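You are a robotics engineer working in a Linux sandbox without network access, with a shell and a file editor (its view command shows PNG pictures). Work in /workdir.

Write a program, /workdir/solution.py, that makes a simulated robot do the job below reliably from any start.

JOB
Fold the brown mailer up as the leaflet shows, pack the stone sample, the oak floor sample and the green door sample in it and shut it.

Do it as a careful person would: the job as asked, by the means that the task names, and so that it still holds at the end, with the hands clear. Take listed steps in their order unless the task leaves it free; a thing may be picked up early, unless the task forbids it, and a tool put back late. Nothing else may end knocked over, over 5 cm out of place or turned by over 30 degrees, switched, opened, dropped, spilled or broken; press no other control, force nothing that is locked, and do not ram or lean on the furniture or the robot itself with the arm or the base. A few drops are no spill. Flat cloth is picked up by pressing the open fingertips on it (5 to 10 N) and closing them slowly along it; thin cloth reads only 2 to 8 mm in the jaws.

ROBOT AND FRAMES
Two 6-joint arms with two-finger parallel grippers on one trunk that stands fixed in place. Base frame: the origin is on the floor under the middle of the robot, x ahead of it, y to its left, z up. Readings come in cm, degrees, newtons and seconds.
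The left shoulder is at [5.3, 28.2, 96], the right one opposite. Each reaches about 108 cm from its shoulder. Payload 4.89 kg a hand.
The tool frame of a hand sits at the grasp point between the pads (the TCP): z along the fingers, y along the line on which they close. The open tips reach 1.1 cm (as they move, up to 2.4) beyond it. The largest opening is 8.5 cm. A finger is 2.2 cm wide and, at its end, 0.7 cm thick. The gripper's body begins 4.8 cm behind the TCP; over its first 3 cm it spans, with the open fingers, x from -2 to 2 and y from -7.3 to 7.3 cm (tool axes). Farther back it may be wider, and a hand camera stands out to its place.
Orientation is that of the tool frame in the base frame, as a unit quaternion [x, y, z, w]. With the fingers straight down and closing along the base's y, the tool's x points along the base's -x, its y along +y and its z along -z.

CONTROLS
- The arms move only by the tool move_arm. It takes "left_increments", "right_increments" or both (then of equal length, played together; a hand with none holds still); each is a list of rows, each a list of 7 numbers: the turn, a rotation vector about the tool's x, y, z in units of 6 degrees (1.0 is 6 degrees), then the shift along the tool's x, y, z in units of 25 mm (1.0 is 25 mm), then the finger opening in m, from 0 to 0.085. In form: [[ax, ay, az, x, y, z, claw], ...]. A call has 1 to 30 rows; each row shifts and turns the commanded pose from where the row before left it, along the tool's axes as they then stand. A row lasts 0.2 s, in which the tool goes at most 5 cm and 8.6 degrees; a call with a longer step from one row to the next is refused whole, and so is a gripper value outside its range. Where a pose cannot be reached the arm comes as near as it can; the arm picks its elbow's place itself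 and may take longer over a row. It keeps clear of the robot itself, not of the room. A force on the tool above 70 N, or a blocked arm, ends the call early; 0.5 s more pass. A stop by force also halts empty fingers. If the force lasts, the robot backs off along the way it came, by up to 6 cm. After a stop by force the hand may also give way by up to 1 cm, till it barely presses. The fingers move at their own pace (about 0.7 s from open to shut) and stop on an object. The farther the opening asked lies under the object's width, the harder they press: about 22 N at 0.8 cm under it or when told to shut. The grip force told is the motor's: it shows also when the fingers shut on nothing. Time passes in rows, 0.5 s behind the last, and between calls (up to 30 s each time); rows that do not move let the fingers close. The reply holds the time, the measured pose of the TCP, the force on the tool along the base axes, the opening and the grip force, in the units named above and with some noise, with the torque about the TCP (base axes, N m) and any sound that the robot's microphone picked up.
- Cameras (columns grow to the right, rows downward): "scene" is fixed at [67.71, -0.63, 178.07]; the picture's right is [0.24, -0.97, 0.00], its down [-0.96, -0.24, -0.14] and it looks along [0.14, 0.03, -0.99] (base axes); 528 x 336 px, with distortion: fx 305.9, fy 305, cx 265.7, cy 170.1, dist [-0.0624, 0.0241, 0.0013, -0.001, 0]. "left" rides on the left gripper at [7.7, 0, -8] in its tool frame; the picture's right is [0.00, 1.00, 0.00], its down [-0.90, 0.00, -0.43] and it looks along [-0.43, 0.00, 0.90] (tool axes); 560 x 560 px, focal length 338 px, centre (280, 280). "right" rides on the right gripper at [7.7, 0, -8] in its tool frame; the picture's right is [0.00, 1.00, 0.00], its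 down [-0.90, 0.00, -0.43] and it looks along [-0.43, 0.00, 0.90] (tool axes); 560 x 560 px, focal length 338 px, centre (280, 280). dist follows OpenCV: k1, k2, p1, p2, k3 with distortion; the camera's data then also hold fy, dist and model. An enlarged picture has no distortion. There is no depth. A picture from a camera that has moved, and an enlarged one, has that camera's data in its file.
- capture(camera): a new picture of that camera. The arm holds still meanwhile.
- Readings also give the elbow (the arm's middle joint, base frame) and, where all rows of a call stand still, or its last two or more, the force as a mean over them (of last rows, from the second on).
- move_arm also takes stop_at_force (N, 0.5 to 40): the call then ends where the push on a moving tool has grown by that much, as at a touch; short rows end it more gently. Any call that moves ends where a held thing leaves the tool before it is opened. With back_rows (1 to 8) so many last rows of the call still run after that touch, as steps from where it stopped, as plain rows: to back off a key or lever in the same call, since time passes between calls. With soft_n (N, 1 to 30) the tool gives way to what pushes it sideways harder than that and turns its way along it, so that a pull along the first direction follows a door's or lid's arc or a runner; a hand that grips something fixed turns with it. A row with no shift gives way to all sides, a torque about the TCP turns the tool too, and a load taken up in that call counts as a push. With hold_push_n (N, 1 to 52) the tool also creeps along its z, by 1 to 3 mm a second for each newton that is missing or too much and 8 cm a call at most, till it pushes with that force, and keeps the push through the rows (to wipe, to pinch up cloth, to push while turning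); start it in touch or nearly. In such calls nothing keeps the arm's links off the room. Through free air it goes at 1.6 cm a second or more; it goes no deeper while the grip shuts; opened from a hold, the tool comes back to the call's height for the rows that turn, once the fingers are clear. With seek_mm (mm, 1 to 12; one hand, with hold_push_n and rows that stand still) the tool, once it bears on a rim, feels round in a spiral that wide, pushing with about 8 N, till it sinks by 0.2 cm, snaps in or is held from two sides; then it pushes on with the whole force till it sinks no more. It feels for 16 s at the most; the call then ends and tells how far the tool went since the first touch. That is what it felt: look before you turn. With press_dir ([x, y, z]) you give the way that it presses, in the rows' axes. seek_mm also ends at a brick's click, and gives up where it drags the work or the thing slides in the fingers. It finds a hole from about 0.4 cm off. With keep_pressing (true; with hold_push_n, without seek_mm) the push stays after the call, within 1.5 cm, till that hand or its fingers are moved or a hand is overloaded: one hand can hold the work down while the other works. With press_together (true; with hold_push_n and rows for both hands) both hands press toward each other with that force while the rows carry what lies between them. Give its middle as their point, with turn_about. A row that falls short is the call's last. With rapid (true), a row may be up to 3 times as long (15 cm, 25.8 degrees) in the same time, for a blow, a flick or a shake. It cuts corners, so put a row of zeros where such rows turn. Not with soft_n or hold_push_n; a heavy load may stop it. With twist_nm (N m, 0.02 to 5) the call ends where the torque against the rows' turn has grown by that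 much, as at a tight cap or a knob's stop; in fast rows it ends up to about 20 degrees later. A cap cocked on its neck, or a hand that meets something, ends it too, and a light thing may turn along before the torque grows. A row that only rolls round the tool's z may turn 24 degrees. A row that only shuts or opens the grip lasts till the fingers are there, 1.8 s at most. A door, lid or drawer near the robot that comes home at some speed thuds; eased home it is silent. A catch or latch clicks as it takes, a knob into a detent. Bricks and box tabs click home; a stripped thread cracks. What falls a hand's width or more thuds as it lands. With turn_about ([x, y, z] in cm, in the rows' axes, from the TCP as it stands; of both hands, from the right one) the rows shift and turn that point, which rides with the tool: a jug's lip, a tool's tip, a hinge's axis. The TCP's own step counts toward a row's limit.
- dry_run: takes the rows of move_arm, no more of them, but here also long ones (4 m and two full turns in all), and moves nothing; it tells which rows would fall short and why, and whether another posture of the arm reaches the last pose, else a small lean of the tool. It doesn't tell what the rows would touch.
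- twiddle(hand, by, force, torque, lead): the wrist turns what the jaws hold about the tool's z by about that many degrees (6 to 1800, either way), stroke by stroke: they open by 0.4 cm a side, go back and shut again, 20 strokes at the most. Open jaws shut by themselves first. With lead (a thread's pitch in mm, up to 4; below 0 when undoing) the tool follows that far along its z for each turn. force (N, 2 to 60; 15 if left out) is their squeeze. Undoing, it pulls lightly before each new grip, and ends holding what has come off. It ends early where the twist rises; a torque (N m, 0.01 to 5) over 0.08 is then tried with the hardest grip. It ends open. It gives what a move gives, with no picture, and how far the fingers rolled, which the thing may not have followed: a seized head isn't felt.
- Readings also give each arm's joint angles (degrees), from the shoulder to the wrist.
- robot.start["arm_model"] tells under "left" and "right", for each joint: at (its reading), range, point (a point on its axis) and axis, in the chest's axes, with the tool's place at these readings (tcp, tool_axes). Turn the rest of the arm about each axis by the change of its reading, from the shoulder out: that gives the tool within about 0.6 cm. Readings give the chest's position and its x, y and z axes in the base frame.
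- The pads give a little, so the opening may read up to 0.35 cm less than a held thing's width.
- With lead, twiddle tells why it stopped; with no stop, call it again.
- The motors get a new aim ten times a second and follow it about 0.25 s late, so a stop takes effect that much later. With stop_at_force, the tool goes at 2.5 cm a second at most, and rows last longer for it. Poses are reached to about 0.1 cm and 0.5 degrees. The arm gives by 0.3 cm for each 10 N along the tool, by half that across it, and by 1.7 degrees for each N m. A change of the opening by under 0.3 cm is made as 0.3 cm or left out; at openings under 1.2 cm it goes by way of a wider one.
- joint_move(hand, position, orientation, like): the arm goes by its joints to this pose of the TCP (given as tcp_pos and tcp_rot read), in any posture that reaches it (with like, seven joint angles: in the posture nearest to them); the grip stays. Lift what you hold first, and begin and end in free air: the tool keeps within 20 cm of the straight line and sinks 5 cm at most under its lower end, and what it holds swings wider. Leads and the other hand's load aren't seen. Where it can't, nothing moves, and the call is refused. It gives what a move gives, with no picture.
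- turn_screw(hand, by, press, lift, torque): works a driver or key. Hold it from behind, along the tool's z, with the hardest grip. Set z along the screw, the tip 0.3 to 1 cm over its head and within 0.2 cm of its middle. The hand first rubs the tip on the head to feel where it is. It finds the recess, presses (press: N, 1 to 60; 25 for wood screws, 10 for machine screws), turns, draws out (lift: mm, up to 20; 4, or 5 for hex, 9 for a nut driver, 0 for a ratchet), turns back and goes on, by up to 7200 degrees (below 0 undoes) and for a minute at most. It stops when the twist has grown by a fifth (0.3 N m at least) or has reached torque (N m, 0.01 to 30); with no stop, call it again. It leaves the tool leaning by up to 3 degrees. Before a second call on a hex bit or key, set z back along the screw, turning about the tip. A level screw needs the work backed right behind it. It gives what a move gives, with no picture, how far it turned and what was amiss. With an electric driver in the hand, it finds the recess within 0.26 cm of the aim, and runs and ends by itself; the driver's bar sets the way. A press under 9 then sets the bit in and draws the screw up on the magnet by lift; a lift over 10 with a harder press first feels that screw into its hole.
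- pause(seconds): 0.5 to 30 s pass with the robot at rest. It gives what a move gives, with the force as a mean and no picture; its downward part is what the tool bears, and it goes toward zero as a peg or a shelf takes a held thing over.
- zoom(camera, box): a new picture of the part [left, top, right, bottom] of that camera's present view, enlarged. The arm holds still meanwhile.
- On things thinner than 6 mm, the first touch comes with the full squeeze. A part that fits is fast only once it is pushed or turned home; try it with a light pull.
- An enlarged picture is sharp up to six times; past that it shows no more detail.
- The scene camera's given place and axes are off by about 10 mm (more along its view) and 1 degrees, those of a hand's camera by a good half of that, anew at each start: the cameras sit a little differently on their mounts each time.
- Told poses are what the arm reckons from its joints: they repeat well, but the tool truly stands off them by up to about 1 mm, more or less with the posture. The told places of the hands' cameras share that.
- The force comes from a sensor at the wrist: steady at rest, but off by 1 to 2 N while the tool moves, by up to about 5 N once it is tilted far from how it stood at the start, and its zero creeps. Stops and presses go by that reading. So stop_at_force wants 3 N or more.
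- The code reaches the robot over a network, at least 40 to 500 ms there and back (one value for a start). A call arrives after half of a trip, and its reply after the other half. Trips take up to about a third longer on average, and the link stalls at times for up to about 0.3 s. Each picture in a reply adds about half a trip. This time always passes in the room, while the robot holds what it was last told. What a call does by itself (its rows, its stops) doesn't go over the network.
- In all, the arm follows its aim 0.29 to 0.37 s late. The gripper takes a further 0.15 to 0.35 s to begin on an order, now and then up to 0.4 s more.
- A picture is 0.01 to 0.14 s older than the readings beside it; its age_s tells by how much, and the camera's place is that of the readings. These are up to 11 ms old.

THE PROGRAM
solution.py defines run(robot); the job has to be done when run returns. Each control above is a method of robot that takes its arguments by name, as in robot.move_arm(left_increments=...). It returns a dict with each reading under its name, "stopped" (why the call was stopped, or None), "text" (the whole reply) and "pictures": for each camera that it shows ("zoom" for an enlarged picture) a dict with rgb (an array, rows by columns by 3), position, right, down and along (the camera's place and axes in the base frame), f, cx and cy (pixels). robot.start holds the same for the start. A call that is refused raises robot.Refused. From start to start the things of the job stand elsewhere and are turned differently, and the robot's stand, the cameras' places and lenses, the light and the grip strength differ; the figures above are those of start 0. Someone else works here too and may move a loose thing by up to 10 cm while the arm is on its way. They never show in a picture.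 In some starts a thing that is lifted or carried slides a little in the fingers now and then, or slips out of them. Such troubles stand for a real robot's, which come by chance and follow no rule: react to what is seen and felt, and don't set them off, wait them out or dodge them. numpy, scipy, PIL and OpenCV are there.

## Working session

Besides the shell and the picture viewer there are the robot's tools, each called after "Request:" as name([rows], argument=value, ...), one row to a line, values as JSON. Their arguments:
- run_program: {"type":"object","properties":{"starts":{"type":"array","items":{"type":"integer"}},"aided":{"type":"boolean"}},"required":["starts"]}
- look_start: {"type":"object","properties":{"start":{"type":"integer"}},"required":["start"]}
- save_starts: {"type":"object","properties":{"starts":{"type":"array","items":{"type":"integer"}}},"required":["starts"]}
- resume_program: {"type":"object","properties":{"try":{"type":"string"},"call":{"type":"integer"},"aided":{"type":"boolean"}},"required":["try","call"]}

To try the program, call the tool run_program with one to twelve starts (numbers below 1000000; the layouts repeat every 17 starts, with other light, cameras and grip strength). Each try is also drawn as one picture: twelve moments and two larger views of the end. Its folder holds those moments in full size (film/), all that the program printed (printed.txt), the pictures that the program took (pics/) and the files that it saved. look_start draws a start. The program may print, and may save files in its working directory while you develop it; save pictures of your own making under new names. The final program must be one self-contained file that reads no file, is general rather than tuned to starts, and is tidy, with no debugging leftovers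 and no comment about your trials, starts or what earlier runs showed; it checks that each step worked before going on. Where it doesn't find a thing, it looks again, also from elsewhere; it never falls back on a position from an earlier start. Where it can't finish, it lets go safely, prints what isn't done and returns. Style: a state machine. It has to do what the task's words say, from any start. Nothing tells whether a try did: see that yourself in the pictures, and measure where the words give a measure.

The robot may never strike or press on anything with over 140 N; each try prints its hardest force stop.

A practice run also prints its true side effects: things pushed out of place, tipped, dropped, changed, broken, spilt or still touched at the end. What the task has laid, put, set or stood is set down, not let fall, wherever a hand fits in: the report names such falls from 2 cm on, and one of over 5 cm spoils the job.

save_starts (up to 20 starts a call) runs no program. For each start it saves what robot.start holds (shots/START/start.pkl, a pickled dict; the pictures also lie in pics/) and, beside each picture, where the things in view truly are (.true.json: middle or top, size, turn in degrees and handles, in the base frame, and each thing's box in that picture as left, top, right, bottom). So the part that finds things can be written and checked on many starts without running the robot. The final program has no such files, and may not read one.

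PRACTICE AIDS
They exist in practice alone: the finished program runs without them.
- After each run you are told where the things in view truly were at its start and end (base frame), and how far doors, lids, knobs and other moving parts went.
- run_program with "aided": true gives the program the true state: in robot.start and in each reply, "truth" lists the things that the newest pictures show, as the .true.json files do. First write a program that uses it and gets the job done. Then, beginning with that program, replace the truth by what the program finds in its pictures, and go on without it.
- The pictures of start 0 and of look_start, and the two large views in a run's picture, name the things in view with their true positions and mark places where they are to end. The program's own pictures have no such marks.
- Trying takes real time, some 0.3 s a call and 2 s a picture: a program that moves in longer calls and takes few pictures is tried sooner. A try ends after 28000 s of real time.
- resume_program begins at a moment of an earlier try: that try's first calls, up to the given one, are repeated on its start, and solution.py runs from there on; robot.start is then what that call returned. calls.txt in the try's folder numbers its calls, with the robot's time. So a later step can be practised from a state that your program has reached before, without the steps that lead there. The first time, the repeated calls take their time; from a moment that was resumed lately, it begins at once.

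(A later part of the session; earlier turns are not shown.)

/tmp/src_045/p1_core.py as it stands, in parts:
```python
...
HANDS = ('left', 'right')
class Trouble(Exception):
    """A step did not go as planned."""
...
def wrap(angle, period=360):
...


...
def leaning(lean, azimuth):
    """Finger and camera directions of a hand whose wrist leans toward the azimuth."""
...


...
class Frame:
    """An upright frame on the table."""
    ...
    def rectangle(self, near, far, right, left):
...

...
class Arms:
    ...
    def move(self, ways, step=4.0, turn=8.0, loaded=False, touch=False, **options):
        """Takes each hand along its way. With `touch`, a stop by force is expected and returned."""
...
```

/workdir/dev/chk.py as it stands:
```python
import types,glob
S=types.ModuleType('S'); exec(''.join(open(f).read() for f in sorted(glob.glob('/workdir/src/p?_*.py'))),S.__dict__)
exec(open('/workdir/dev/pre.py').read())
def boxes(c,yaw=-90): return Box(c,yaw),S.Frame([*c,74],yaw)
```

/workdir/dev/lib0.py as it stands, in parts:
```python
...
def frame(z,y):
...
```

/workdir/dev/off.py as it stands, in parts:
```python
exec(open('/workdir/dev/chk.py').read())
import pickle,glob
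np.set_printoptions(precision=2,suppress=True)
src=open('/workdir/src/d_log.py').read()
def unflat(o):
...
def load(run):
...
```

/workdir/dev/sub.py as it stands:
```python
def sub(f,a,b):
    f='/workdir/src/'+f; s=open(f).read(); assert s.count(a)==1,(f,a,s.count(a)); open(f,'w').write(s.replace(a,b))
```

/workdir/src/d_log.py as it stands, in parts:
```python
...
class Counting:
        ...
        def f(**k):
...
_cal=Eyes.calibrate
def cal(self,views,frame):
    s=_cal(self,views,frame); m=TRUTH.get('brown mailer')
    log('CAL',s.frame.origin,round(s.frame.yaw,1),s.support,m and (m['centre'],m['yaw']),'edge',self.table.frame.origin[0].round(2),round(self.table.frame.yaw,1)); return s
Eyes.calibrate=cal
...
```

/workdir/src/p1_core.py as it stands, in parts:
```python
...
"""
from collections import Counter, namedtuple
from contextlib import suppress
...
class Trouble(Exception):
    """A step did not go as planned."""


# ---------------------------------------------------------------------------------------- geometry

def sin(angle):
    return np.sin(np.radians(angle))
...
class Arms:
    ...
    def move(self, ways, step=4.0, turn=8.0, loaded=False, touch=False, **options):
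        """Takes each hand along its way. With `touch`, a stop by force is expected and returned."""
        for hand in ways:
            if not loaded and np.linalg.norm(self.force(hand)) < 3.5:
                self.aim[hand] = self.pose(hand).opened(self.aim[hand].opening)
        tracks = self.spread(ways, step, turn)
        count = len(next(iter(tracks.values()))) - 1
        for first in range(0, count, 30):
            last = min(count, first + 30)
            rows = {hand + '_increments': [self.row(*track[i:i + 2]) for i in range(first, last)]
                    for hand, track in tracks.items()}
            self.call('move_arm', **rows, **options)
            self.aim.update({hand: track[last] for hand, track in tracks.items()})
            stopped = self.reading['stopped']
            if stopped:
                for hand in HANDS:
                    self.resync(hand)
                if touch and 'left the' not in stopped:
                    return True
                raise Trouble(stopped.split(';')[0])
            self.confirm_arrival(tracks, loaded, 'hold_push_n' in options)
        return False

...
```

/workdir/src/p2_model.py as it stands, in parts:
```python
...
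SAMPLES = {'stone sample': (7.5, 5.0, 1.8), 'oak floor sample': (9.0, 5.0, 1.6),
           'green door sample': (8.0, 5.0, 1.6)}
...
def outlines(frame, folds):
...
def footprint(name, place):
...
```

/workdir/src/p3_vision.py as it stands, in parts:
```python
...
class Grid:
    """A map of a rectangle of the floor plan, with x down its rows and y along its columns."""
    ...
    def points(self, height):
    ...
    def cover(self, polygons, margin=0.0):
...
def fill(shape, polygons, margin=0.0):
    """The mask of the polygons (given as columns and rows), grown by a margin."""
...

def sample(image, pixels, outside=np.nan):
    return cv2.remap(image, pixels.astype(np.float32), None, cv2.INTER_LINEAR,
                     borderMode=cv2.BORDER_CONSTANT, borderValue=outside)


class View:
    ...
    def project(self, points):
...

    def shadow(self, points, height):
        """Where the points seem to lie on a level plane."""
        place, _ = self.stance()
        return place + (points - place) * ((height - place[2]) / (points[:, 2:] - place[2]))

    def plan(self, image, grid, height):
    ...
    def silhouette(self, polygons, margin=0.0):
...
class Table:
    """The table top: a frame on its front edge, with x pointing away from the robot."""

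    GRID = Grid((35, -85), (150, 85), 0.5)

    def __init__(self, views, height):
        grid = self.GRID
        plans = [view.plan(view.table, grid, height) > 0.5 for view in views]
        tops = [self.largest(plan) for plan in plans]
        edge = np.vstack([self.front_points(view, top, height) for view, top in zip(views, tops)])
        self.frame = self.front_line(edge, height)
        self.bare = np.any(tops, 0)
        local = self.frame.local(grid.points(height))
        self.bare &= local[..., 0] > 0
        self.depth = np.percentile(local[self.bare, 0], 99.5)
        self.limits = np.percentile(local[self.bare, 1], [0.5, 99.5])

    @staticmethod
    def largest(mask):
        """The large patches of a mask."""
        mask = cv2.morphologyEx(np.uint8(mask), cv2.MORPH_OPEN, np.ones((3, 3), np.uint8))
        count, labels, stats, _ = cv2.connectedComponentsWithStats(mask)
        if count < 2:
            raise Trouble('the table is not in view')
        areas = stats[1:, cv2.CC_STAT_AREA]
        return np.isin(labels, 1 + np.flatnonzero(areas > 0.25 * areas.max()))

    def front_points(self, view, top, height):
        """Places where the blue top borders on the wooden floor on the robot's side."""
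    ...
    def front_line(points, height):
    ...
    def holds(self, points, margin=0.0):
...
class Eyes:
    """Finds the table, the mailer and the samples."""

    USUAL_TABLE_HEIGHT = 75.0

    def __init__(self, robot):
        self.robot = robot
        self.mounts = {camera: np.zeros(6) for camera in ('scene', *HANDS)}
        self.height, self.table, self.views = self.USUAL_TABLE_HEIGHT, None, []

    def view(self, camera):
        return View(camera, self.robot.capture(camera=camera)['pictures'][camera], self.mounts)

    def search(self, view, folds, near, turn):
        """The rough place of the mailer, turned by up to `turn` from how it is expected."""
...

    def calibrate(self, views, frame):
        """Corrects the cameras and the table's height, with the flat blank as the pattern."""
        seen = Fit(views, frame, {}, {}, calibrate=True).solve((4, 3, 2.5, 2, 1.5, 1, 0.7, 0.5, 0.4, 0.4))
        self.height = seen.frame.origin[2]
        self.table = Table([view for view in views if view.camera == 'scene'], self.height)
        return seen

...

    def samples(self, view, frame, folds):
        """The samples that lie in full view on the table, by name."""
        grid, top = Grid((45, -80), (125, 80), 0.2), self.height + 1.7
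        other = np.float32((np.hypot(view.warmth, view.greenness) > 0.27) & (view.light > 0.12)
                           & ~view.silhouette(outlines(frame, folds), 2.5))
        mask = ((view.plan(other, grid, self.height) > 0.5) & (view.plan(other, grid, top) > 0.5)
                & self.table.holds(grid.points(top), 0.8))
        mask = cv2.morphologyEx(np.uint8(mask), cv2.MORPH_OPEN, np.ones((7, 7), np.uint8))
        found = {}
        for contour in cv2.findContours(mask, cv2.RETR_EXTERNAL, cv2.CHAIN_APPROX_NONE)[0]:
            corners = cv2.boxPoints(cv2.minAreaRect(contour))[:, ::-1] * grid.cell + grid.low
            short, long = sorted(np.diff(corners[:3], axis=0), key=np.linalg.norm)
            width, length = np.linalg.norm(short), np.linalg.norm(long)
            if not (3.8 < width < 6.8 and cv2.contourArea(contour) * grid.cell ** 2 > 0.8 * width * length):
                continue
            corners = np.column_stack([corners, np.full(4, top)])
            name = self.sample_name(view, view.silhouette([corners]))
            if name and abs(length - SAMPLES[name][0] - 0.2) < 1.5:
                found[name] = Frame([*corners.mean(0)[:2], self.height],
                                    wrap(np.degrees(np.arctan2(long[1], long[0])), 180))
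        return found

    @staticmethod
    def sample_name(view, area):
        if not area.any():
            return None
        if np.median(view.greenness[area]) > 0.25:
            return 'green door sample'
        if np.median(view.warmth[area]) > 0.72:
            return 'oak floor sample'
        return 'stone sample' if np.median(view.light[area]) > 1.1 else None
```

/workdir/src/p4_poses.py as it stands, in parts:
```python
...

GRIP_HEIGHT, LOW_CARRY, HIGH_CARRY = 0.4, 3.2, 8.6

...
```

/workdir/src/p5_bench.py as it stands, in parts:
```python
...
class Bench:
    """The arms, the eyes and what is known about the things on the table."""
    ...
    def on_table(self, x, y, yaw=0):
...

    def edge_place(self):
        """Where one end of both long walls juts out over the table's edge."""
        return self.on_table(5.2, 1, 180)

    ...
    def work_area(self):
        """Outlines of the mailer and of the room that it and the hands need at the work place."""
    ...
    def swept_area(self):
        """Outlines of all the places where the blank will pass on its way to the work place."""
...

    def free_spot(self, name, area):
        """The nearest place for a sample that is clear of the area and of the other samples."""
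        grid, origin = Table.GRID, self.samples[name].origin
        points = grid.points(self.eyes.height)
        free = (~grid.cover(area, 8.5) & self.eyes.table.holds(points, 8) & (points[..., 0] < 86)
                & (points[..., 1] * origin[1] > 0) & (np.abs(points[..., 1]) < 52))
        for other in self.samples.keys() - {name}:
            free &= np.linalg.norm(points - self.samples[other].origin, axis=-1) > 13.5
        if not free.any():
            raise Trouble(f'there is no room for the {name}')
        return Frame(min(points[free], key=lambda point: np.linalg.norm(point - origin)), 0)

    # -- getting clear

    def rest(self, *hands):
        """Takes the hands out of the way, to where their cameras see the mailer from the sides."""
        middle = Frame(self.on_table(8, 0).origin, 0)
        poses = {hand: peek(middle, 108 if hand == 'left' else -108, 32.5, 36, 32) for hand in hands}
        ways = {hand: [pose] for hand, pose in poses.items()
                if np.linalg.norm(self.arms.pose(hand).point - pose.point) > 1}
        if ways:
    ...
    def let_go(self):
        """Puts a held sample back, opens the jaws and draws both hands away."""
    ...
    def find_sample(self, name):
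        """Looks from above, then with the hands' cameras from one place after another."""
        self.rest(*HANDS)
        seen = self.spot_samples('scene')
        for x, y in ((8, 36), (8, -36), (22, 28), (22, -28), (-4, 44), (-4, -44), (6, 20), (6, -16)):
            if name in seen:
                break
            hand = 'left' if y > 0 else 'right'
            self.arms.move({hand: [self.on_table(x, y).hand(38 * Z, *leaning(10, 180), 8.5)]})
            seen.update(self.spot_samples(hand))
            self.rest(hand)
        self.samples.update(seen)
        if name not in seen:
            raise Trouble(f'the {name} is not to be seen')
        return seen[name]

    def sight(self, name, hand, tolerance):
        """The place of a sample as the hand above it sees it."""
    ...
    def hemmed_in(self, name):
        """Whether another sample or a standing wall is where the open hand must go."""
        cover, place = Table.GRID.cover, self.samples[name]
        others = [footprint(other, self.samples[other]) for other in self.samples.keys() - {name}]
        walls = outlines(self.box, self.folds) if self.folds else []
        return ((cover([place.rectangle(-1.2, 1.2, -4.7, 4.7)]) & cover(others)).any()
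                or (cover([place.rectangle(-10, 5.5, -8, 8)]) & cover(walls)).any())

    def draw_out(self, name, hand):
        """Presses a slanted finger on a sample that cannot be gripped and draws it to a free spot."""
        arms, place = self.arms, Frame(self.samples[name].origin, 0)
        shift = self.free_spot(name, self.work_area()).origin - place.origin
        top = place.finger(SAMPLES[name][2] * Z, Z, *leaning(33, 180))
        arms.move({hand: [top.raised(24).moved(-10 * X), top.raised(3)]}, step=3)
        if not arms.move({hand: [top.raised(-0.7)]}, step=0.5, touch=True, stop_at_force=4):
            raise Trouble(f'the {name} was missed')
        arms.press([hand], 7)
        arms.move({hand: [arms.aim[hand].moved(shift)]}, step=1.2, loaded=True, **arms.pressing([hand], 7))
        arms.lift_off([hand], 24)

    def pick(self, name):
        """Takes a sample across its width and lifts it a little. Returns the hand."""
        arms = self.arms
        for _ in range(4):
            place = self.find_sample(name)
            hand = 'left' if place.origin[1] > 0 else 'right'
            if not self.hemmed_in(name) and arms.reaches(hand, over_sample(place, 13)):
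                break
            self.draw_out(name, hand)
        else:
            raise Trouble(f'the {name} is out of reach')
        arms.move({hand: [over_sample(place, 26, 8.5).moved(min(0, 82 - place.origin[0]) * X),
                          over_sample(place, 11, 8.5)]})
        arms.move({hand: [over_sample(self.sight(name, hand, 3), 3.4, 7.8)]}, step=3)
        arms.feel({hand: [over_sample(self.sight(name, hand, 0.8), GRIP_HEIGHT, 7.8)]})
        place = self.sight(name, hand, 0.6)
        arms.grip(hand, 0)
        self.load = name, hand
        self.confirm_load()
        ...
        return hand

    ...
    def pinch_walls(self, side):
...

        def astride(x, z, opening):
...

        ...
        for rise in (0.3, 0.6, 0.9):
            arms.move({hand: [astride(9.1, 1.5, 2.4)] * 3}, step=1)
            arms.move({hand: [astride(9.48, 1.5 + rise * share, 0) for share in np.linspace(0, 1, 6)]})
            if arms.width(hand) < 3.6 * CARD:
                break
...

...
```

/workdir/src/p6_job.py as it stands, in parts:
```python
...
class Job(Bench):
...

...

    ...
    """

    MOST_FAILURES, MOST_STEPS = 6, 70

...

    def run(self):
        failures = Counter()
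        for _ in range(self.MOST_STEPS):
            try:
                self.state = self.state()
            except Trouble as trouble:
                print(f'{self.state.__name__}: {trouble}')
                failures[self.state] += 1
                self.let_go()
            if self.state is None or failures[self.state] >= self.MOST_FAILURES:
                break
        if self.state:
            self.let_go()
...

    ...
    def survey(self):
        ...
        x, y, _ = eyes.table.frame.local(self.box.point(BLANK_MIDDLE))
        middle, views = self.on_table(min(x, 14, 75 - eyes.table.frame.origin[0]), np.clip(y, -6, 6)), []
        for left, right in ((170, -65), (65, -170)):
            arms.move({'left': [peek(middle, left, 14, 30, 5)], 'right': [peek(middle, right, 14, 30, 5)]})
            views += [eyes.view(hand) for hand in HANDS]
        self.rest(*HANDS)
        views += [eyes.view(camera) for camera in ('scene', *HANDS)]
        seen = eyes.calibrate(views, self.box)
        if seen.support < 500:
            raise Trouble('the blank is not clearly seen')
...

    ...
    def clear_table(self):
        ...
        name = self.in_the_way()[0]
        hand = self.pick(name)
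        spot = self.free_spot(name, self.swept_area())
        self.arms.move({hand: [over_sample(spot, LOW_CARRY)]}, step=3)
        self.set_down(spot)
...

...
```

```bash
cd /workdir; cat > /tmp/e.py <<'E'
import sys; sys.path.insert(0,'/workdir/dev')
from sub import sub
s=open('/workdir/src/p3_vision.py').read()
a=s.index("    def samples(self, view, frame, folds):"); b=s.index("    @staticmethod\n    def sample_name")
s=s[:a]+'''    def samples(self, view, frame, folds):
        """The samples that lie in full view on the table, by name."""
        grid, top = self.SAMPLE_GRID, self.height + self.SAMPLE_TOP
        other = np.float32((np.hypot(view.warmth, view.greenness) > 0.27) & (view.light > 0.12)
                           & ~view.silhouette(outlines(frame, folds), 2.5))
        solid = ((view.plan(other, grid, self.height) > 0.5) & (view.plan(other, grid, top) > 0.5)
                 & self.table.holds(grid.points(top), 0.8))
        found = {}
        for patch in patches(solid):
            if 25 < cv2.contourArea(patch) * grid.cell ** 2 < 160:
                found.update(self.recognise(view, [patch]) or self.recognise(view, self.split(view, patch)))
        return found

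    def split(self, view, patch):
        """Parts a patch, in which samples may touch each other, by colour."""
        grid, parts = self.SAMPLE_GRID, []
        rest = fill(grid.shape, [patch])
        for colour in (view.greenness > self.GREEN, view.warmth > self.OAK):
            coloured = view.plan(np.float32(colour), grid, self.height + self.SAMPLE_TOP) > 0.5
            parts += [cv2.convexHull(part)[:, 0] for part in patches(rest & coloured)]
            rest &= ~fill(grid.shape, parts, 1)
        return parts + patches(rest)

    def recognise(self, view, candidates):
        """The places of those patches that have the shape and the colour of a sample."""
        grid, found = self.SAMPLE_GRID, {}
        for patch in candidates:
            corners = cv2.boxPoints(cv2.minAreaRect(patch))[:, ::-1] * grid.cell + grid.low
            short, long = sorted(np.diff(corners[:3], axis=0), key=np.linalg.norm)
            width, length = np.linalg.norm(short), np.linalg.norm(long)
            if not (3.8 < width < 6.8 and cv2.contourArea(patch) * grid.cell ** 2 > 0.8 * width * length):
                continue
            corners = np.column_stack([corners, np.full(4, self.height + self.SAMPLE_TOP)])
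            name = self.sample_name(view, view.silhouette([corners]))
            if name and abs(length - SAMPLES[name][0] - 0.2) < 1.5:
                found[name] = Frame([*corners.mean(0)[:2], self.height],
                                    wrap(np.degrees(np.arctan2(long[1], long[0])), 180))
        return found

    def sample_name(self, view, area):
        if not area.any():
            return None
        if np.median(view.greenness[area]) > self.GREEN:
            return 'green door sample'
        if np.median(view.warmth[area]) > self.OAK:
            return 'oak floor sample'
        return 'stone sample' if np.median(view.light[area]) > 1.1 else None
'''
s=s.replace('''    USUAL_TABLE_HEIGHT = 75.0
''','''    USUAL_TABLE_HEIGHT = 75.0
    SAMPLE_GRID, SAMPLE_TOP = Grid((45, -80), (125, 80), 0.2), 1.7
    GREEN, OAK = 0.25, 0.72
''')
s=s.replace('''def sample(image, pixels''','''def patches(mask):
    """The outlines of those parts of a mask that are more than specks and slivers."""
    mask = cv2.morphologyEx(np.uint8(mask), cv2.MORPH_OPEN, np.ones((7, 7), np.uint8))
    return [patch[:, 0] for patch in cv2.findContours(mask, cv2.RETR_EXTERNAL, cv2.CHAIN_APPROX_NONE)[0]]


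def sample(image, pixels''')
open('/workdir/src/p3_vision.py','w').write(s)
E
python3 /tmp/e.py; cat > /workdir/dev/v3.py <<'E'
exec(open('/workdir/dev/off.py').read())
import os,sys,time
tot=miss=0; errs=[]
for d in sum((sorted(glob.glob(f'/workdir/runs/{p}*')) for p in sys.argv[1:]),[]):
    E,shots=load(os.path.basename(d))
    for s in shots:
        if s['state'] not in('pack','clear_table') : continue
        m=s['truth']['brown mailer']; F=S.Frame([*m['centre'][:2],74],m['yaw'])
        folds={k:t['now'] for k,t in s['truth'].items() if 'now' in t and k in S.PANELS}
        t0=time.time(); f=E.samples(view(E,s),F,folds); t0=time.time()-t0
        for name in S.SAMPLES:
            t=s['truth'].get(name)
            if not t: continue
            if name in f:
                e=np.linalg.norm(f[name].origin[:2]-t['centre'][:2]); errs.append(e)
                if e>.6: print(os.path.basename(d),s['call'],s['camera'],name,'err',f[name].origin[:2]-t['centre'][:2],t['centre'])
            elif t['centre'][2]<75 and np.hypot(t['centre'][0]-68,t['centre'][1])>15 and (s['camera']=='scene' or np.linalg.norm(np.array(s['picture']['position'])[:2]-t['centre'][:2])<9):
                print(os.path.basename(d),s['call'],s['camera'],name,'MISS',t['centre'])
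print(len(errs),np.percentile(errs,[50,95,99]),t0)
E
python3 dev/v3.py 048 | tail -70
```

```text
048_start34 20 left green door sample err [ 0.7  -0.07] [76.3, 27.8, 74.8]
048_start34 310 left green door sample MISS [72.4, 38.1, 74.8]
048_start34 312 left green door sample MISS [72.4, 38.1, 74.8]
048_start34 314 left green door sample MISS [72.4, 38.1, 74.8]
048_start34 318 scene green door sample MISS [72.4, 38.1, 74.8]
048_start39 324 left stone sample MISS [81.0, 47.8, 74.9]
048_start40 282 left oak floor sample err [-0.8  0.5] [82.6, -35.4, 74.8]
048_start40 305 left oak floor sample err [-0.9  0.5] [82.6, -35.4, 74.8]
048_start43 53 scene stone sample err [-0.6 -0.1] [64.9, 39.1, 74.9]
048_start43 56 scene stone sample err [-0.6 -0.1] [64.9, 39.1, 74.9]
048_start43 263 scene stone sample MISS [64.9, 39.1, 74.9]
048_start44 15 right stone sample err [ 22.29 -22.93] [81.6, 43.1, 74.9]
048_start44 226 right stone sample err [ 22.38 -22.86] [81.6, 43.1, 74.9]
048_start44 239 right stone sample err [35.11  0.07] [68.9, 20.2, 77.7]
048_start44 249 right stone sample err [34.97 17.24] [69.0, 3.0, 75.2]
048_start44 272 right stone sample err [35.01 17.24] [69.0, 3.0, 75.2]
048_start46 34 right stone sample err [0.7 0.3] [72.2, 45.8, 74.9]
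048_start47 338 left stone sample err [ -1.6 -41.8] [67.5, 2.9, 75.2]
048_start50 37 right green door sample err [-0.21 -0.71] [81.0, 33.9, 74.8]
905 [0.24 0.47 0.74] 0.13818001747131348
```

```bash
cd /workdir; cat > /tmp/b.py <<'E'
exec(open('/workdir/dev/off.py').read())
ims=[]
for run,c in (('048_start44',226),('048_start47',338),('048_start39',324),('048_start43',263),('048_start34',318)):
    E,shots=load(run); s=[s for s in shots if s['call']==c][0]
    im=cv2.imdecode(s['picture']['rgb'],1)[...,::-1]; ims.append(cv2.resize(im,(int(im.shape[1]*400/im.shape[0]),400)))
w=max(sum(i.shape[1] for i in ims[:3]),sum(i.shape[1] for i in ims[3:]))
pad=lambda a:np.pad(a,((0,0),(0,w-a.shape[1]),(0,0)))
cv2.imwrite('/tmp/v.png',np.vstack([pad(np.hstack(ims[:3])),pad(np.hstack(ims[3:]))]))
E
python3 /tmp/b.py; dev/lg 048_start43 258 266;  dev/lg 048_start34 305 320
```

```text
#258 429s leave_fro:1161 r[6 -6.1 15.1]F[0 1 0]w3.48    
#259 431s rest:914 r[34.1 -12.9 36]F[1 1 1]w0.0    
LOOK side_wall 2 [67.6 3.2] -89.4 err [-0.1 0.1] 0.6 n 706 Rbaea=83/90
SHOWS still_shows 0.00
STATE pack #262
LOOK pack 2 [67.6 3.2] -89.4 err [-0.1 0.1] 0.6 n 710 Rbaea=83/90
SAMPLES scene oak [86.1 -32.4] err [0.2 0.3] -2 gre [83.3 32.1] err [-0.2 0] 0 sto [64.5 39] err [-0.4 -0.1] 0
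#309 578s pick:1027 l[-35.4 17 12]F[0 -1 0]w8.53 box[-0.1 -0.3]0   
SAMPLES left sto [85.8 37.9] err [0.3 -0.2] 1
#311 580s pick:1029 l[-35.2 17 4.1]F[0 0 1]w7.79    
SAMPLES left sto [85.8 37.8] err [0.3 -0.3] 1
#313 583s pick:1030 l[-35.1 17.2 1.2]F[0 -1 0]w7.79    
SAMPLES left sto [85.6 37.8] err [0.1 -0.3] 1
#315 586s pick:1032 l[-35.1 17.1 0.5]F[0 -1 0]w5.0    
#316 587s pick:1035 l[-35.1 16.9 3.1]F[0 -1 -2]w5.0  sto@[85.3, 37.8, 77.6]0  
#317 590s lay_in:1082 l[-17 0.3 3.3]F[0 0 -2]w5.0  sto@[68.5, 19.9, 77.8]-1  
LOOK pack 1 [68.5 2.9] -90.6 err [0.4 0] -0.6 n 227
#320 594s lay_in:1086 l[0 0.3 8.5]F[0 0 -1]w5.0  sto@[68.4, 2.8, 83.0]-1  
```

View /tmp/v.png

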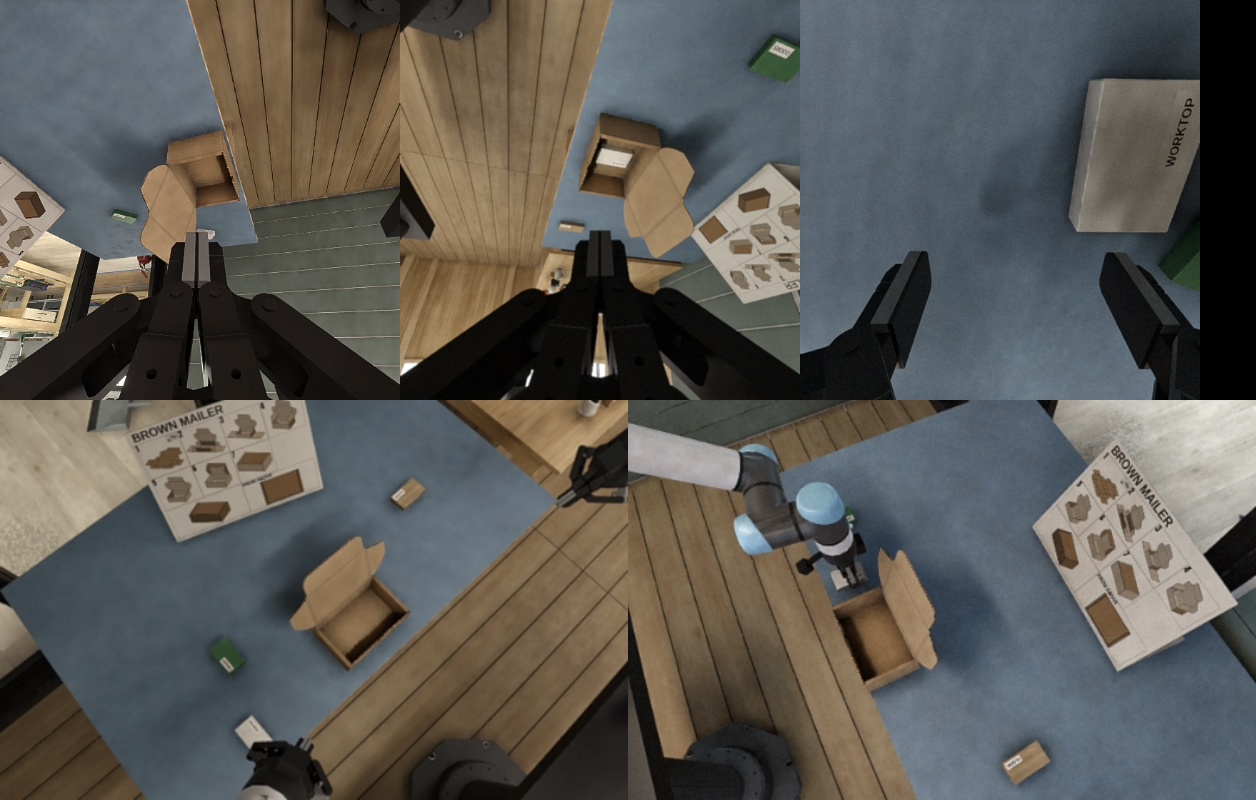

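```bash
cd /workdir; cat > /tmp/e.py <<'E'
import sys; sys.path.insert(0,'/workdir/dev')
from sub import sub
sub('p3_vision.py','''            name = self.sample_name(view, view.silhouette([corners]))
            if name and abs''','''            name = view.takes_in(corners) and self.sample_name(view, view.silhouette([corners]))
            if name and abs''')
sub('p3_vision.py','''    def shadow(self, points, height):''','''    def takes_in(self, points):
        pixels = self.project(points)
        return np.all((pixels > 2) & (pixels < np.array(self.light.shape[::-1]) - 3))

    def shadow(self, points, height):''')
E
python3 /tmp/e.py; python3 dev/v3.py 048_start44 048_start46 | tail; cat > /tmp/b.py <<'E'
exec(open('/workdir/dev/off.py').read())
ims=[]
for run in ('048_start45','048_start50','048_start34','048_start43'):
    E,shots=load(run); s=[s for s in shots if s['state']=='clear_table' and s['camera']=='scene'][0]
    m=s['truth']['brown mailer']; B=S.Bench.__new__(S.Bench); B.eyes=E; B.box=S.Frame([*m['centre'][:2],74],m['yaw']); B.folds={}
    g=S.Grid((45,-80),(125,80),.25); v=view(E,s)
    im=S.sample(cv2.imdecode(s['picture']['rgb'],1)[...,::-1].copy(),v.project(g.points(74)),0)
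    for mg,c in((0,(0,0,255)),(2,(0,255,255)),(8.5,(0,255,0))):
        cv2.drawContours(im,cv2.findContours(np.uint8(g.cover(B.swept_area(),mg)),cv2.RETR_LIST,1)[0],-1,c,1)
    cv2.rectangle(im,(int(28/.25),0),(int(132/.25),int(41/.25)),(255,0,255),1)
    cv2.drawContours(im,cv2.findContours(np.uint8(E.table.holds(g.points(74),8)),cv2.RETR_LIST,1)[0],-1,(255,255,255),1)
    ims.append(im[::-1,::-1])
cv2.imwrite('/tmp/v.png',np.vstack([np.hstack(ims[:2]),np.hstack(ims[2:])]))
E
python3 /tmp/b.py
```

```text
048_start44 15 right stone sample err [ 22.29 -22.93] [81.6, 43.1, 74.9]
048_start44 226 right stone sample err [ 22.38 -22.86] [81.6, 43.1, 74.9]
048_start44 239 right stone sample err [35.11  0.07] [68.9, 20.2, 77.7]
048_start44 249 right stone sample err [34.97 17.24] [69.0, 3.0, 75.2]
048_start44 272 right stone sample err [35.01 17.24] [69.0, 3.0, 75.2]
048_start46 34 right stone sample err [0.7 0.3] [72.2, 45.8, 74.9]
130 [ 0.28  0.46 37.87] 0.12289881706237793
```

View /tmp/v.png

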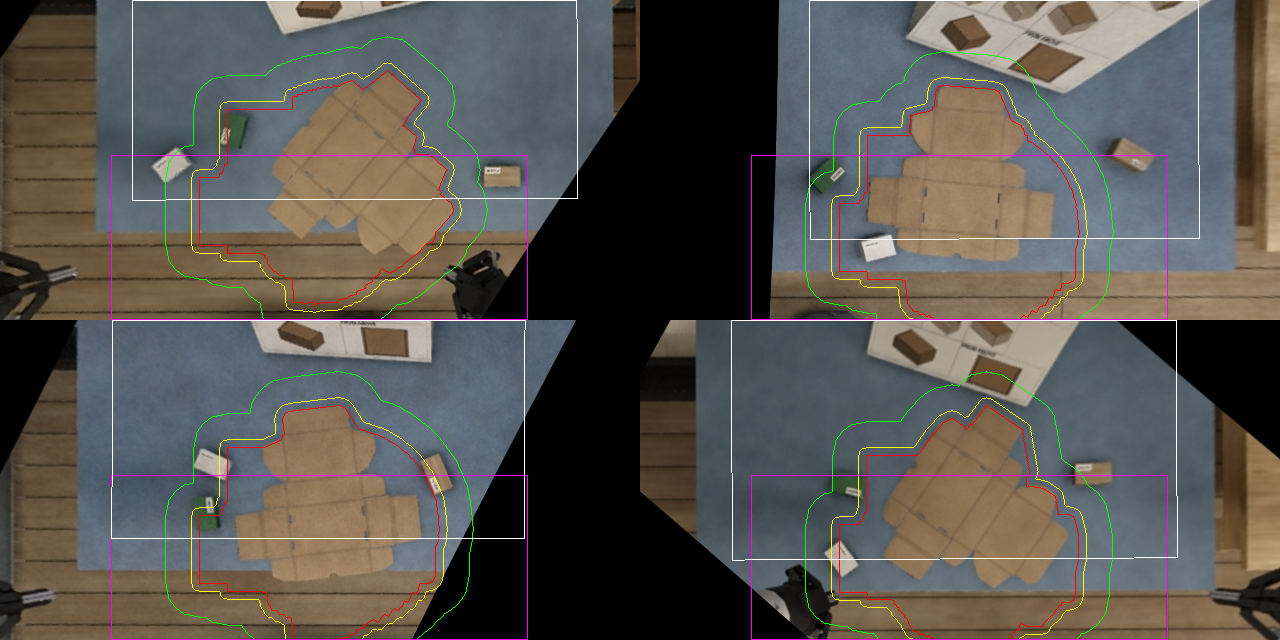

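```bash
cd /workdir; for r in 34 39 40 47; do echo == $r; grep -E -B3 '^TROUBLE' runs/048_start$r/log.txt | grep -vE '^(SAMPLES|LOOK|--)' | cut -c1-190; done
```

```text
== 34
#45 64s pick:1032 r[28.4 10 0.4]F[-1 1 1]w5.0    
#46 65s pick:1035 r[28.4 10.1 3.1]F[0 0 0]w5.0  oak@[86.1, -29.4, 77.6]-157  
#47 67s clear_tab:1433 r[35.4 8.4 3]F[-1 1 0]w3.89  oak@[85.4, -35.5, 74.8]-176 STOP:the held thing left the tool; the commanded pose is now the measured o 
TROUBLE stopped in row 3 (right hand): the held thing left the tool
#63 90s pick:1032 l[-29.3 6.9 0.5]F[0 0 0]w5.0    
#64 91s pick:1035 l[-29.4 6.9 3.2]F[0 0 -1]w5.0  gre@[76.3, 27.7, 77.5]8  
#65 93s clear_tab:1433 l[-41.1 3.9 3.1]F[1 1 0]w3.89  gre@[72.4, 38.1, 74.8]0 STOP:the held thing left the tool; the commanded pose is now the measured o 
TROUBLE stopped in row 5 (left hand): the held thing left the tool
#139 214s lift_lid:1177 r[14.9 24.5 4.9]F[0 2 0]w0.0    
#140 217s lift_lid:1178 r[15.1 24.5 -2]F[-1 1 0]w0.0    
#141 220s lift_lid:1179 r[12.1 20.2 -1.8]F[0 3 -1]w0.0  bawa=2 li=2 Rliwi=4 STOP:the force 
TROUBLE stopped in row 3 (right hand): the force on the tool changed by as much as was asked
== 39
#24 28s pick:1032 r[-12.7 47.9 0.4]F[0 0 0]w4.99    
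#25 30s pick:1035 r[-12.7 47.9 3.1]F[0 0 0]w4.51    
#26 31s clear_tab:1433 r[-12.8 48 2.8]F[0 0 0]w0.0   STOP:the held thing left the tool; the commanded pose is now the measured o 
TROUBLE stopped in row 1 (right hand): the held thing left the tool
#278 499s pinch_wal:1275 l[-8.4 0 1.5]F[-1 -1 1]w3.52    
#279 500s pinch_wal:1277 l[-9.1 0 1.5]F[-1 0 0]w2.4    
#280 502s pinch_wal:1278 l[-9.6 0 1.6]F[-3 0 -1]w0.36  Lbaea=93 Lfrea=93  
TROUBLE the left hand does not hold the card
#323 578s pick:1029 l[-40.3 6.9 4.1]F[0 0 0]w7.8  sto@[80.0, 47.1, 74.9]95  
TROUBLE the stone sample is not where it was
#385 674s pick:1032 l[-39.3 21.6 0.4]F[0 -1 0]w4.99    
#386 676s pick:1035 l[-39.3 21.6 2.9]F[0 -1 0]w1.48   STOP:the held thing left the tool; the commanded pose is now the measured o 
TROUBLE stopped in row 2 (left hand): the held thing left the tool
#401 698s pick:1032 l[-39.5 21.8 0.5]F[0 0 1]w4.99    
#402 699s pick:1035 l[-39.5 21.7 3.2]F[0 -1 -1]w4.99  gre@[90.2, 42.0, 77.5]-20  
#403 703s lay_in:1082 l[-17.1 0.1 3]F[0 0 0]w3.89  gre@[68.2, 23.8, 74.8]-2 STOP:the held thing left the tool; the commanded pose is now the measured o 
TROUBLE stopped in row 12 (left hand): the held thing left the tool
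#418 725s pick:1032 l[-20.6 0.2 0.4]F[0 0 0]w4.99    
#419 726s pick:1035 l[-20.5 0.1 3.2]F[-1 -1 -1]w4.99  gre@[68.1, 23.8, 77.6]0  
#420 728s lay_in:1082 l[-17 0.3 2.9]F[0 0 0]w2.83  gre@[68.4, 25.7, 74.8]-3 STOP:the held thing left the tool; the commanded pose is now the measured o 
TROUBLE stopped in row 5 (left hand): the held thing left the tool
== 40
#45 56s pick:1032 l[-9.6 -16.3 0.5]F[0 0 0]w4.99    
#46 58s pick:1035 l[-9.7 -16.3 3.1]F[0 0 0]w4.2    
#47 58s clear_tab:1433 l[-9.7 -16.3 2.9]F[0 0 0]w2.09   STOP:the held thing left the tool; the commanded pose is now the measured o 
TROUBLE stopped in row 1 (left hand): the held thing left the tool
== 47
#278 483s pinch_wal:1274 l[-8.2 0 3.3]F[1 -1 3]w5.0  Linwa=30 Lwato=99  
#279 485s pinch_wal:1275 l[-8.5 0 1.5]F[1 0 2]w3.53  Lfrea=94 Linwa=52  
#280 487s pinch_wal:1277 l[-9.1 0 1.4]F[2 0 0]w2.63  Lbaea=90 Lfrea=90 Linwa=65 Lwato=97 STOP:the held thing left the tool; the commanded pose is now the measured o 
TROUBLE stopped in row 3 (left hand): the held thing left the tool
```

```bash
cd /workdir; dev/lg 048_start39 262 305; echo; dev/lg 048_start34 130 152; echo;  dev/lg 048_start47 270 300
```

```text
#266 476s take_fron:1149 r[6 -6.3 7.8]F[0 0 0]w4.96    
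#267 478s take_fron:1150 r[6 -6.1 3.2]F[0 0 1]w4.96    
#268 480s take_fron:1151 r[6 -6.1 3]F[0 0 0]w0.29 box[0 0.2]-1   
#269 481s take_fron:1153 r[5.9 -6.2 3]F[0 0 0]w0.29    
LOOK side_wall 1 [67.1 3] -91.9 err [-0.1 0.1] 0.1 n 385 Rbaea=83/90
#272 486s roll_flat:1252 l[-26.5 0 3]F[-1 0 0]w0.0 r[6.8 -6.2 3.7]F[0 0 1]w0.29 box[0.3 0.1]0   
#273 488s roll_flat:1254 l[-20.7 -0.1 3.7]F[-1 0 1]w0.0    
#274 490s roll_flat:1255 l[-16.2 0 9.4]F[0 0 0]w0.0 r[6 -6.1 3.4]F[2 0 9]w0.29 box[-0.4 0.1]-1   
#275 492s roll_flat:1257 l[-13.3 0 11.1]F[-1 0 0]w4.99    
#276 496s roll_flat:1258 l[-8.4 0 7.2]F[-1 1 0]w4.99    
#277 497s pinch_wal:1274 l[-8.3 0 3.1]F[-1 0 0]w4.99    
#278 499s pinch_wal:1275 l[-8.4 0 1.5]F[-1 -1 1]w3.52    
#279 500s pinch_wal:1277 l[-9.1 0 1.5]F[-1 0 0]w2.4    
#280 502s pinch_wal:1278 l[-9.6 0 1.6]F[-3 0 -1]w0.36  Lbaea=93 Lfrea=93  
TROUBLE the left hand does not hold the card
#281 505s let_go:926 l[-9.5 0 1.9]F[0 -1 0]w2.88  Lbaea=91  
#282 508s let_go:929 l[-9.6 -0.1 25.9]F[0 0 -1]w2.88    
#283 511s let_go:926 r[6 -6.2 3.4]F[1 0 1]w2.81    
#284 514s let_go:929 r[6.1 -6.1 25.7]F[0 0 0]w2.81    
#285 516s rest:914 l[-27.7 -13 36]F[-1 0 2]w0.0 r[34.1 -11.4 36.1]F[0 0 1]w0.0    
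STATE side_wall #285
LOOK side_wall 2 [67.1 3.3] -91.8 err [-0.1 0] 0.2 n 667 Rbaea=82/90
#289 522s take_fron:1149 r[6.1 -6 7.7]F[0 0 0]w4.96 box[0 0.1]-0   
#290 524s take_fron:1150 r[6 -6.2 3.3]F[0 0 0]w4.96    
#291 526s take_fron:1151 r[6 -6.2 3]F[0 0 1]w0.29    
#292 527s take_fron:1153 r[6 -6.2 3]F[0 0 1]w0.29    
LOOK side_wall 1 [67 3.4] -92.2 err [-0.1 0] -0.2 n 379 Rbaea=83/90
#295 532s roll_flat:1252 l[-26.6 0 3.1]F[-1 0 0]w0.0 r[6.8 -6.1 3.7]F[0 0 0]w0.29 box[0.2 0.2]-0   
#296 534s roll_flat:1254 l[-20.7 0 3.6]F[-4 0 0]w0.0  Linwa=2 Louwa=4 Lwato=2  
#297 536s roll_flat:1255 l[-16.1 0 9.3]F[-2 0 0]w0.0 r[5.9 -6.1 3.1]F[1 0 0]w0.29 box[-0.1 0.1]-0 Linwa=7 Louwa=57 Lwato=8  
#298 538s roll_flat:1257 l[-13.2 0 11.2]F[-1 -1 -1]w4.96  Louwa=87 Lwato=7  
#299 541s roll_flat:1258 l[-8.3 0 7.2]F[0 0 2]w4.99  Linwa=13 Louwa=90 Lwato=68  
#300 543s pinch_wal:1274 l[-8.3 0 3.3]F[0 0 3]w4.99  Linwa=31 Lwato=99  
#301 545s pinch_wal:1275 l[-8.5 0 1.5]F[1 -1 2]w3.52  Linwa=52  
#302 546s pinch_wal:1277 l[-9 -0.1 1.4]F[3 -1 1]w2.56 box[-0.3 0.1]-0 Lfrea=90 Linwa=63  
#303 549s pinch_wal:1278 l[-9.6 0 1.7]F[-3 0 -1]w0.92 box[-0.1 0.1]-0 Linwa=109 Lwato=71  
#304 551s pinch_wal:1282 l[-9.5 0 9.4]F[0 -1 -1]w4.04  Linwa=101 Lwato=78  
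#305 553s press_tab:1286 l[-9.5 0 9.3]F[0 -1 -1]w0.0    

#134 205s pin_base:1115 l[1 -4.4 2.9]F[1 -1 1]w0.0 box[0.3 0.1]-0   
#135 207s pin_base:1116 l[0.9 -4.5 0.9]F[1 -1 6]w0.0    
#136 209s pin_base:1117 l[1 -4.6 0.9]F[9 -2 34]w0.0    
LOOK back_wall 1 [67.8 1] -180.0 err [0.3 0.1] 0.0 n 222
#139 214s lift_lid:1177 r[14.9 24.5 4.9]F[0 2 0]w0.0    
#140 217s lift_lid:1178 r[15.1 24.5 -2]F[-1 1 0]w0.0    
#141 220s lift_lid:1179 r[12.1 20.2 -1.8]F[0 3 -1]w0.0  bawa=2 li=2 Rliwi=4 STOP:the force 
TROUBLE stopped in row 3 (right hand): the force on the tool changed by as much as was asked
#142 224s let_go:929 l[0.9 -9.6 25.6]F[1 -1 1]w0.0 box[0.1 -0.2]-0   
#143 228s let_go:929 r[16.4 26.5 26.9]F[-1 2 -1]w0.0  bawa=-0 Rliwi=1  
#144 231s rest:914 l[7.6 -29.9 36]F[0 -1 0]w0.0 r[7.7 31.8 36]F[0 0 -1]w0.0    
STATE back_wall #144
LOOK back_wall 2 [67.8 1.4] 179.3 err [0.2 0.1] -0.7 n 359
#148 236s pin_base:1115 l[1 -4.7 2.8]F[1 -1 1]w0.0 box[0.2 0.1]1   
#149 238s pin_base:1116 l[1 -4.5 1]F[2 -1 6]w0.0    
#150 240s pin_base:1117 l[0.9 -4.5 0.9]F[9 -2 34]w0.0    
LOOK back_wall 1 [67.9 1.5] 179.2 err [0.3 0.2] -0.8 n 222

#270 468s take_fron:1153 r[6 -6.1 3]F[0 0 1]w0.29    
LOOK side_wall 1 [67.4 2.9] -88.0 err [0.1 -0.3] 1.0 n 433
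#273 472s roll_flat:1252 l[-26.5 0 3]F[-3 2 1]w0.0 r[6.7 -6.2 3.6]F[0 1 0]w0.29 box[-0.2 0]0   
#274 474s roll_flat:1254 l[-20.8 0.1 3.7]F[-8 3 2]w0.0 box[0.1 0]-1 Linwa=2 Lwato=2  
#275 476s roll_flat:1255 l[-16.2 0.1 9.3]F[-2 1 0]w0.0 r[6 -6.3 3]F[1 1 1]w0.29 box[-0.4 0]-1 Linwa=8 Louwa=57 Lwato=9  
#276 478s roll_flat:1257 l[-13.2 0 11.2]F[0 0 0]w4.97  Linwa=6 Louwa=88 Lwato=7  
#277 482s roll_flat:1258 l[-8.4 0.1 7.1]F[-1 -1 2]w5.0  Linwa=12 Louwa=90 Lwato=72  
#278 483s pinch_wal:1274 l[-8.2 0 3.3]F[1 -1 3]w5.0  Linwa=30 Lwato=99  
#279 485s pinch_wal:1275 l[-8.5 0 1.5]F[1 0 2]w3.53  Lfrea=94 Linwa=52  
#280 487s pinch_wal:1277 l[-9.1 0 1.4]F[2 0 0]w2.63  Lbaea=90 Lfrea=90 Linwa=65 Lwato=97 STOP:the held thing left the tool; the commanded pose is now the measured o 
TROUBLE stopped in row 3 (left hand): the held thing left the tool
#281 489s let_go:926 l[-9.1 0 1.8]F[1 0 1]w5.15  Linwa=54 Louwa=89 Lwato=94  
#282 492s let_go:929 l[-9.1 0.1 26]F[1 0 0]w5.15    
#283 494s let_go:926 r[5.9 -6.3 3]F[0 1 0]w2.81    
#284 497s let_go:929 r[6.1 -6.3 25.7]F[0 1 0]w2.81  Linwa=33 Louwa=51 Lwato=55  
#285 500s rest:914 l[-28.4 -11.5 36.1]F[-2 1 0]w0.0 r[33.3 -13.2 35.9]F[1 -1 2]w0.0    
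STATE side_wall #285
LOOK side_wall 2 [67.2 2.8] -88.3 err [0 -0.4] 0.7 n 650 Lbaea=97/90 Lfrea=97/89 Louwa=43/51 Linwa=50/33
#289 505s take_fron:1149 r[6.1 -6.1 7.7]F[1 0 0]w5.04    
#290 507s take_fron:1150 r[6 -6.1 3.3]F[1 1 0]w5.04    
#291 509s take_fron:1151 r[6 -6.1 2.9]F[0 1 0]w0.29    
#292 510s take_fron:1153 r[6 -6.1 3]F[0 1 0]w0.29 box[-0.5 0]0   
LOOK side_wall 1 [67.3 2.7] -87.6 err [0.1 -0.6] 0.4 n 420 Lbaea=97/89 Lfrea=97/89 Louwa=43/50 Linwa=50/33
#295 515s raise_spr:1263 l[-17.6 0 7.1]F[-5 2 1]w5.0    
#296 518s raise_spr:1264 l[-13.3 0 4.7]F[-5 2 2]w5.0  Linwa=35 Louwa=53 Lwato=64  
#297 521s raise_spr:1265 l[-7.8 0 6.1]F[-5 2 -2]w5.04  Louwa=90 Lwato=57  
#298 523s pinch_wal:1274 l[-8.3 0 3.2]F[1 0 1]w5.0  Linwa=51 Louwa=87 Lwato=82  
#299 525s pinch_wal:1275 l[-8.6 0 1.5]F[-3 0 2]w3.56  Linwa=56 Louwa=90 Lwato=96  
#300 527s pinch_wal:1277 l[-9.1 -0.1 1.5]F[0 0 0]w2.81  Linwa=73 Lwato=87  
```

```bash
cd /workdir; grep -n "bare" src/*.py; cat > /tmp/e.py <<'E'
import sys; sys.path.insert(0,'/workdir/dev')
from sub import sub
sub('p1_core.py','''    """A step did not go as planned."""
''','''    """A step did not go as planned."""


class Slip(Trouble):
    """What the fingers were on has left them."""
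''')
sub('p1_core.py','''                if touch and 'left the' not in stopped:
                    return True
                raise Trouble(stopped.split(';')[0])
''','''                if 'left the tool' in stopped:
                    raise Slip(stopped.split(';')[0])
                if touch:
                    return True
                raise Trouble(stopped.split(';')[0])
''')
sub('p3_vision.py','''        plans = [view.plan(view.table, grid, height) > 0.5 for view in views]
        tops = [self.largest(plan) for plan in plans]
        edge = np.vstack([self.front_points(view, top, height) for view, top in zip(views, tops)])
        self.frame = self.front_line(edge, height)
        self.bare = np.any(tops, 0)
        local = self.frame.local(grid.points(height))
        self.bare &= local[..., 0] > 0
        self.depth = np.percentile(local[self.bare, 0], 99.5)
        self.limits = np.percentile(local[self.bare, 1], [0.5, 99.5])
''','''        tops = [self.largest(view.plan(view.table, grid, height) > 0.5) for view in views]
        self.frame = self.front_line(self.front_points(views[0], tops[0], height), height)
        local = self.frame.local(grid.points(height))
        self.depth = np.percentile(local[tops[0], 0], 99.5)
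        near = np.any(tops, 0) & (local[..., 0] > 0) & (local[..., 0] < 35)
        self.limits = np.percentile(local[near, 1], [0.5, 99.5])
''')
sub('p3_vision.py','''    """The table top: a frame on its front edge, with x pointing away from the robot."""
''','''    """The table top: a frame on its front edge, with x pointing away from the robot.

    The first view is the one from above; any further ones show how far the top goes to the sides.
    """
''')
sub('p3_vision.py','''    def calibrate(self, views, frame):''','''    def calibrate(self, views, table_views, frame):''')
sub('p3_vision.py','''Table([view for view in views if view.camera == 'scene'], self.height)''','''Table(table_views, self.height)''')
sub('d_log.py','''def cal(self,views,frame):
    s=_cal(self,views,frame)''','''def cal(self,*a):
    s=_cal(self,*a)''')
sub('d_log.py',"round(self.table.frame.yaw,1));","round(self.table.frame.yaw,1),self.table.limits);")
sub('p6_job.py','''        middle, views = self.on_table(min(x, 14, 75 - eyes.table.frame.origin[0]), np.clip(y, -6, 6)), []
''','''        middle, views = self.on_table(min(x, 14, 75 - eyes.table.frame.origin[0]), np.clip(y, -6, 6)), []
        arms.move({'left': [self.lookout(4, 40)], 'right': [self.lookout(4, -40)]}, step=5)
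        table_ends = [eyes.view(hand) for hand in HANDS]
''')
sub('p6_job.py','''        views += [eyes.view(camera) for camera in ('scene', *HANDS)]
        seen = eyes.calibrate(views, self.box)
''','''        from_above = eyes.view('scene')
        views += [from_above, *map(eyes.view, HANDS)]
        seen = eyes.calibrate(views, [from_above, *table_ends], self.box)
''')
sub('p5_bench.py','''            self.arms.move({hand: [self.on_table(x, y).hand(38 * Z, *leaning(10, 180), 8.5)]})
''','''            self.arms.move({hand: [self.lookout(x, y)]})
''')
sub('p5_bench.py','''    def edge_place(self):''','''    def lookout(self, x, y):
        return self.on_table(x, y).hand(38 * Z, *leaning(10, 180), 8.5)

    def edge_place(self):''')
s=open('/workdir/src/p5_bench.py').read()
a=s.index("    def free_spot"); b=s.index("    # -- getting clear")
s=s[:a]+'''    def neighbours(self, name):
        return [footprint(other, place) for other, place in self.samples.items() if other != name]

    def free_spot(self, name, area, yaw):
        """The nearest place where a sample lies clear of the area and well apart from the others."""
        grid, origin = Table.GRID, self.samples[name].origin
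        points = grid.points(self.eyes.height)
        shape = np.uint8(Grid((-6, -6), (6.1, 6.1), grid.cell).cover([footprint(name, Frame(0 * Z, yaw))]))
        in_reach = np.linalg.norm(grid.places - SHOULDER * [1, np.sign(origin[1])], axis=-1) < REACH
        barred = grid.cover(area, 3.5) | ~self.eyes.table.holds(points, 3)
        for gap in (7, 4, 2):
            taken = cv2.dilate(np.uint8(barred | grid.cover(self.neighbours(name), gap)), shape)
            free = points[(taken == 0) & in_reach & (points[..., 1] * origin[1] > 0)]
            if len(free):
                return Frame(free[np.linalg.norm(free - origin, axis=1).argmin()], yaw)
        raise Trouble(f'there is no room for the {name}')

'''+s[b:]
open('/workdir/src/p5_bench.py','w').write(s)
sub('p5_bench.py','''        others = [footprint(other, self.samples[other]) for other in self.samples.keys() - {name}]
''','')
sub('p5_bench.py','''& cover(others)).any()''','''& cover(self.neighbours(name))).any()''')
sub('p5_bench.py','''self.free_spot(name, self.work_area()).origin''','''self.free_spot(name, self.work_area(), self.samples[name].yaw).origin''')
sub('p4_poses.py','''GRIP_HEIGHT, LOW_CARRY''','''SHOULDER, REACH = np.array([5.3, 28.2]), 84
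GRIP_HEIGHT, LOW_CARRY''')
sub('p6_job.py','''        hand = self.pick(name)
        spot = self.free_spot(name, self.swept_area())
''','''        spot = self.free_spot(name, self.swept_area(), 0)
        hand = self.pick(name)
''')
sub('p6_job.py','''        failures = Counter()
        for _ in range(self.MOST_STEPS):
            try:
                self.state = self.state()
            except Trouble as trouble:
                print(f'{self.state.__name__}: {trouble}')
                failures[self.state] += 1
                self.let_go()
            if self.state is None or failures[self.state] >= self.MOST_FAILURES:
                break
''','''        failures = 0
        for _ in range(self.MOST_STEPS):
            try:
                self.state, failures = self.state(), 0
            except Trouble as trouble:
                print(f'{self.state.__name__}: {trouble}')
                failures += 1
                self.let_go()
            if self.state is None or failures >= self.MOST_FAILURES_IN_A_ROW:
                break
''')
sub('p6_job.py','MOST_FAILURES, MOST_STEPS = 6, 70','MOST_FAILURES_IN_A_ROW, MOST_STEPS = 7, 70')
sub('p1_core.py','from collections import Counter, namedtuple','from collections import namedtuple')
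sub('p5_bench.py','''            arms.move({hand: [astride(9.1, 1.5, 2.4)] * 3}, step=1)
            arms.move({hand: [astride(9.48, 1.5 + rise * share, 0) for share in np.linspace(0, 1, 6)]})
''','''            with suppress(Slip):
                arms.move({hand: [astride(9.1, 1.5, 2.4)] * 3}, step=1)
            with suppress(Slip):
                arms.move({hand: [astride(9.48, 1.5 + rise * share, 0) for share in np.linspace(0, 1, 6)]})
''')
sub('p5_bench.py',"self.sight(name, hand, 0.8)","self.sight(name, hand, 1)")
sub('p5_bench.py',"self.sight(name, hand, 0.6)","self.sight(name, hand, 0.8)")
E
python3 /tmp/e.py; sed -n 1,200p dev/pre.py | grep -nE "^def |^class " 
```

```text
src/p3_vision.py:213:        self.bare = np.any(tops, 0)
src/p3_vision.py:215:        self.bare &= local[..., 0] > 0
src/p3_vision.py:216:        self.depth = np.percentile(local[self.bare, 0], 99.5)
src/p3_vision.py:217:        self.limits = np.percentile(local[self.bare, 1], [0.5, 99.5])
3:def interp(ps,k=4):
```

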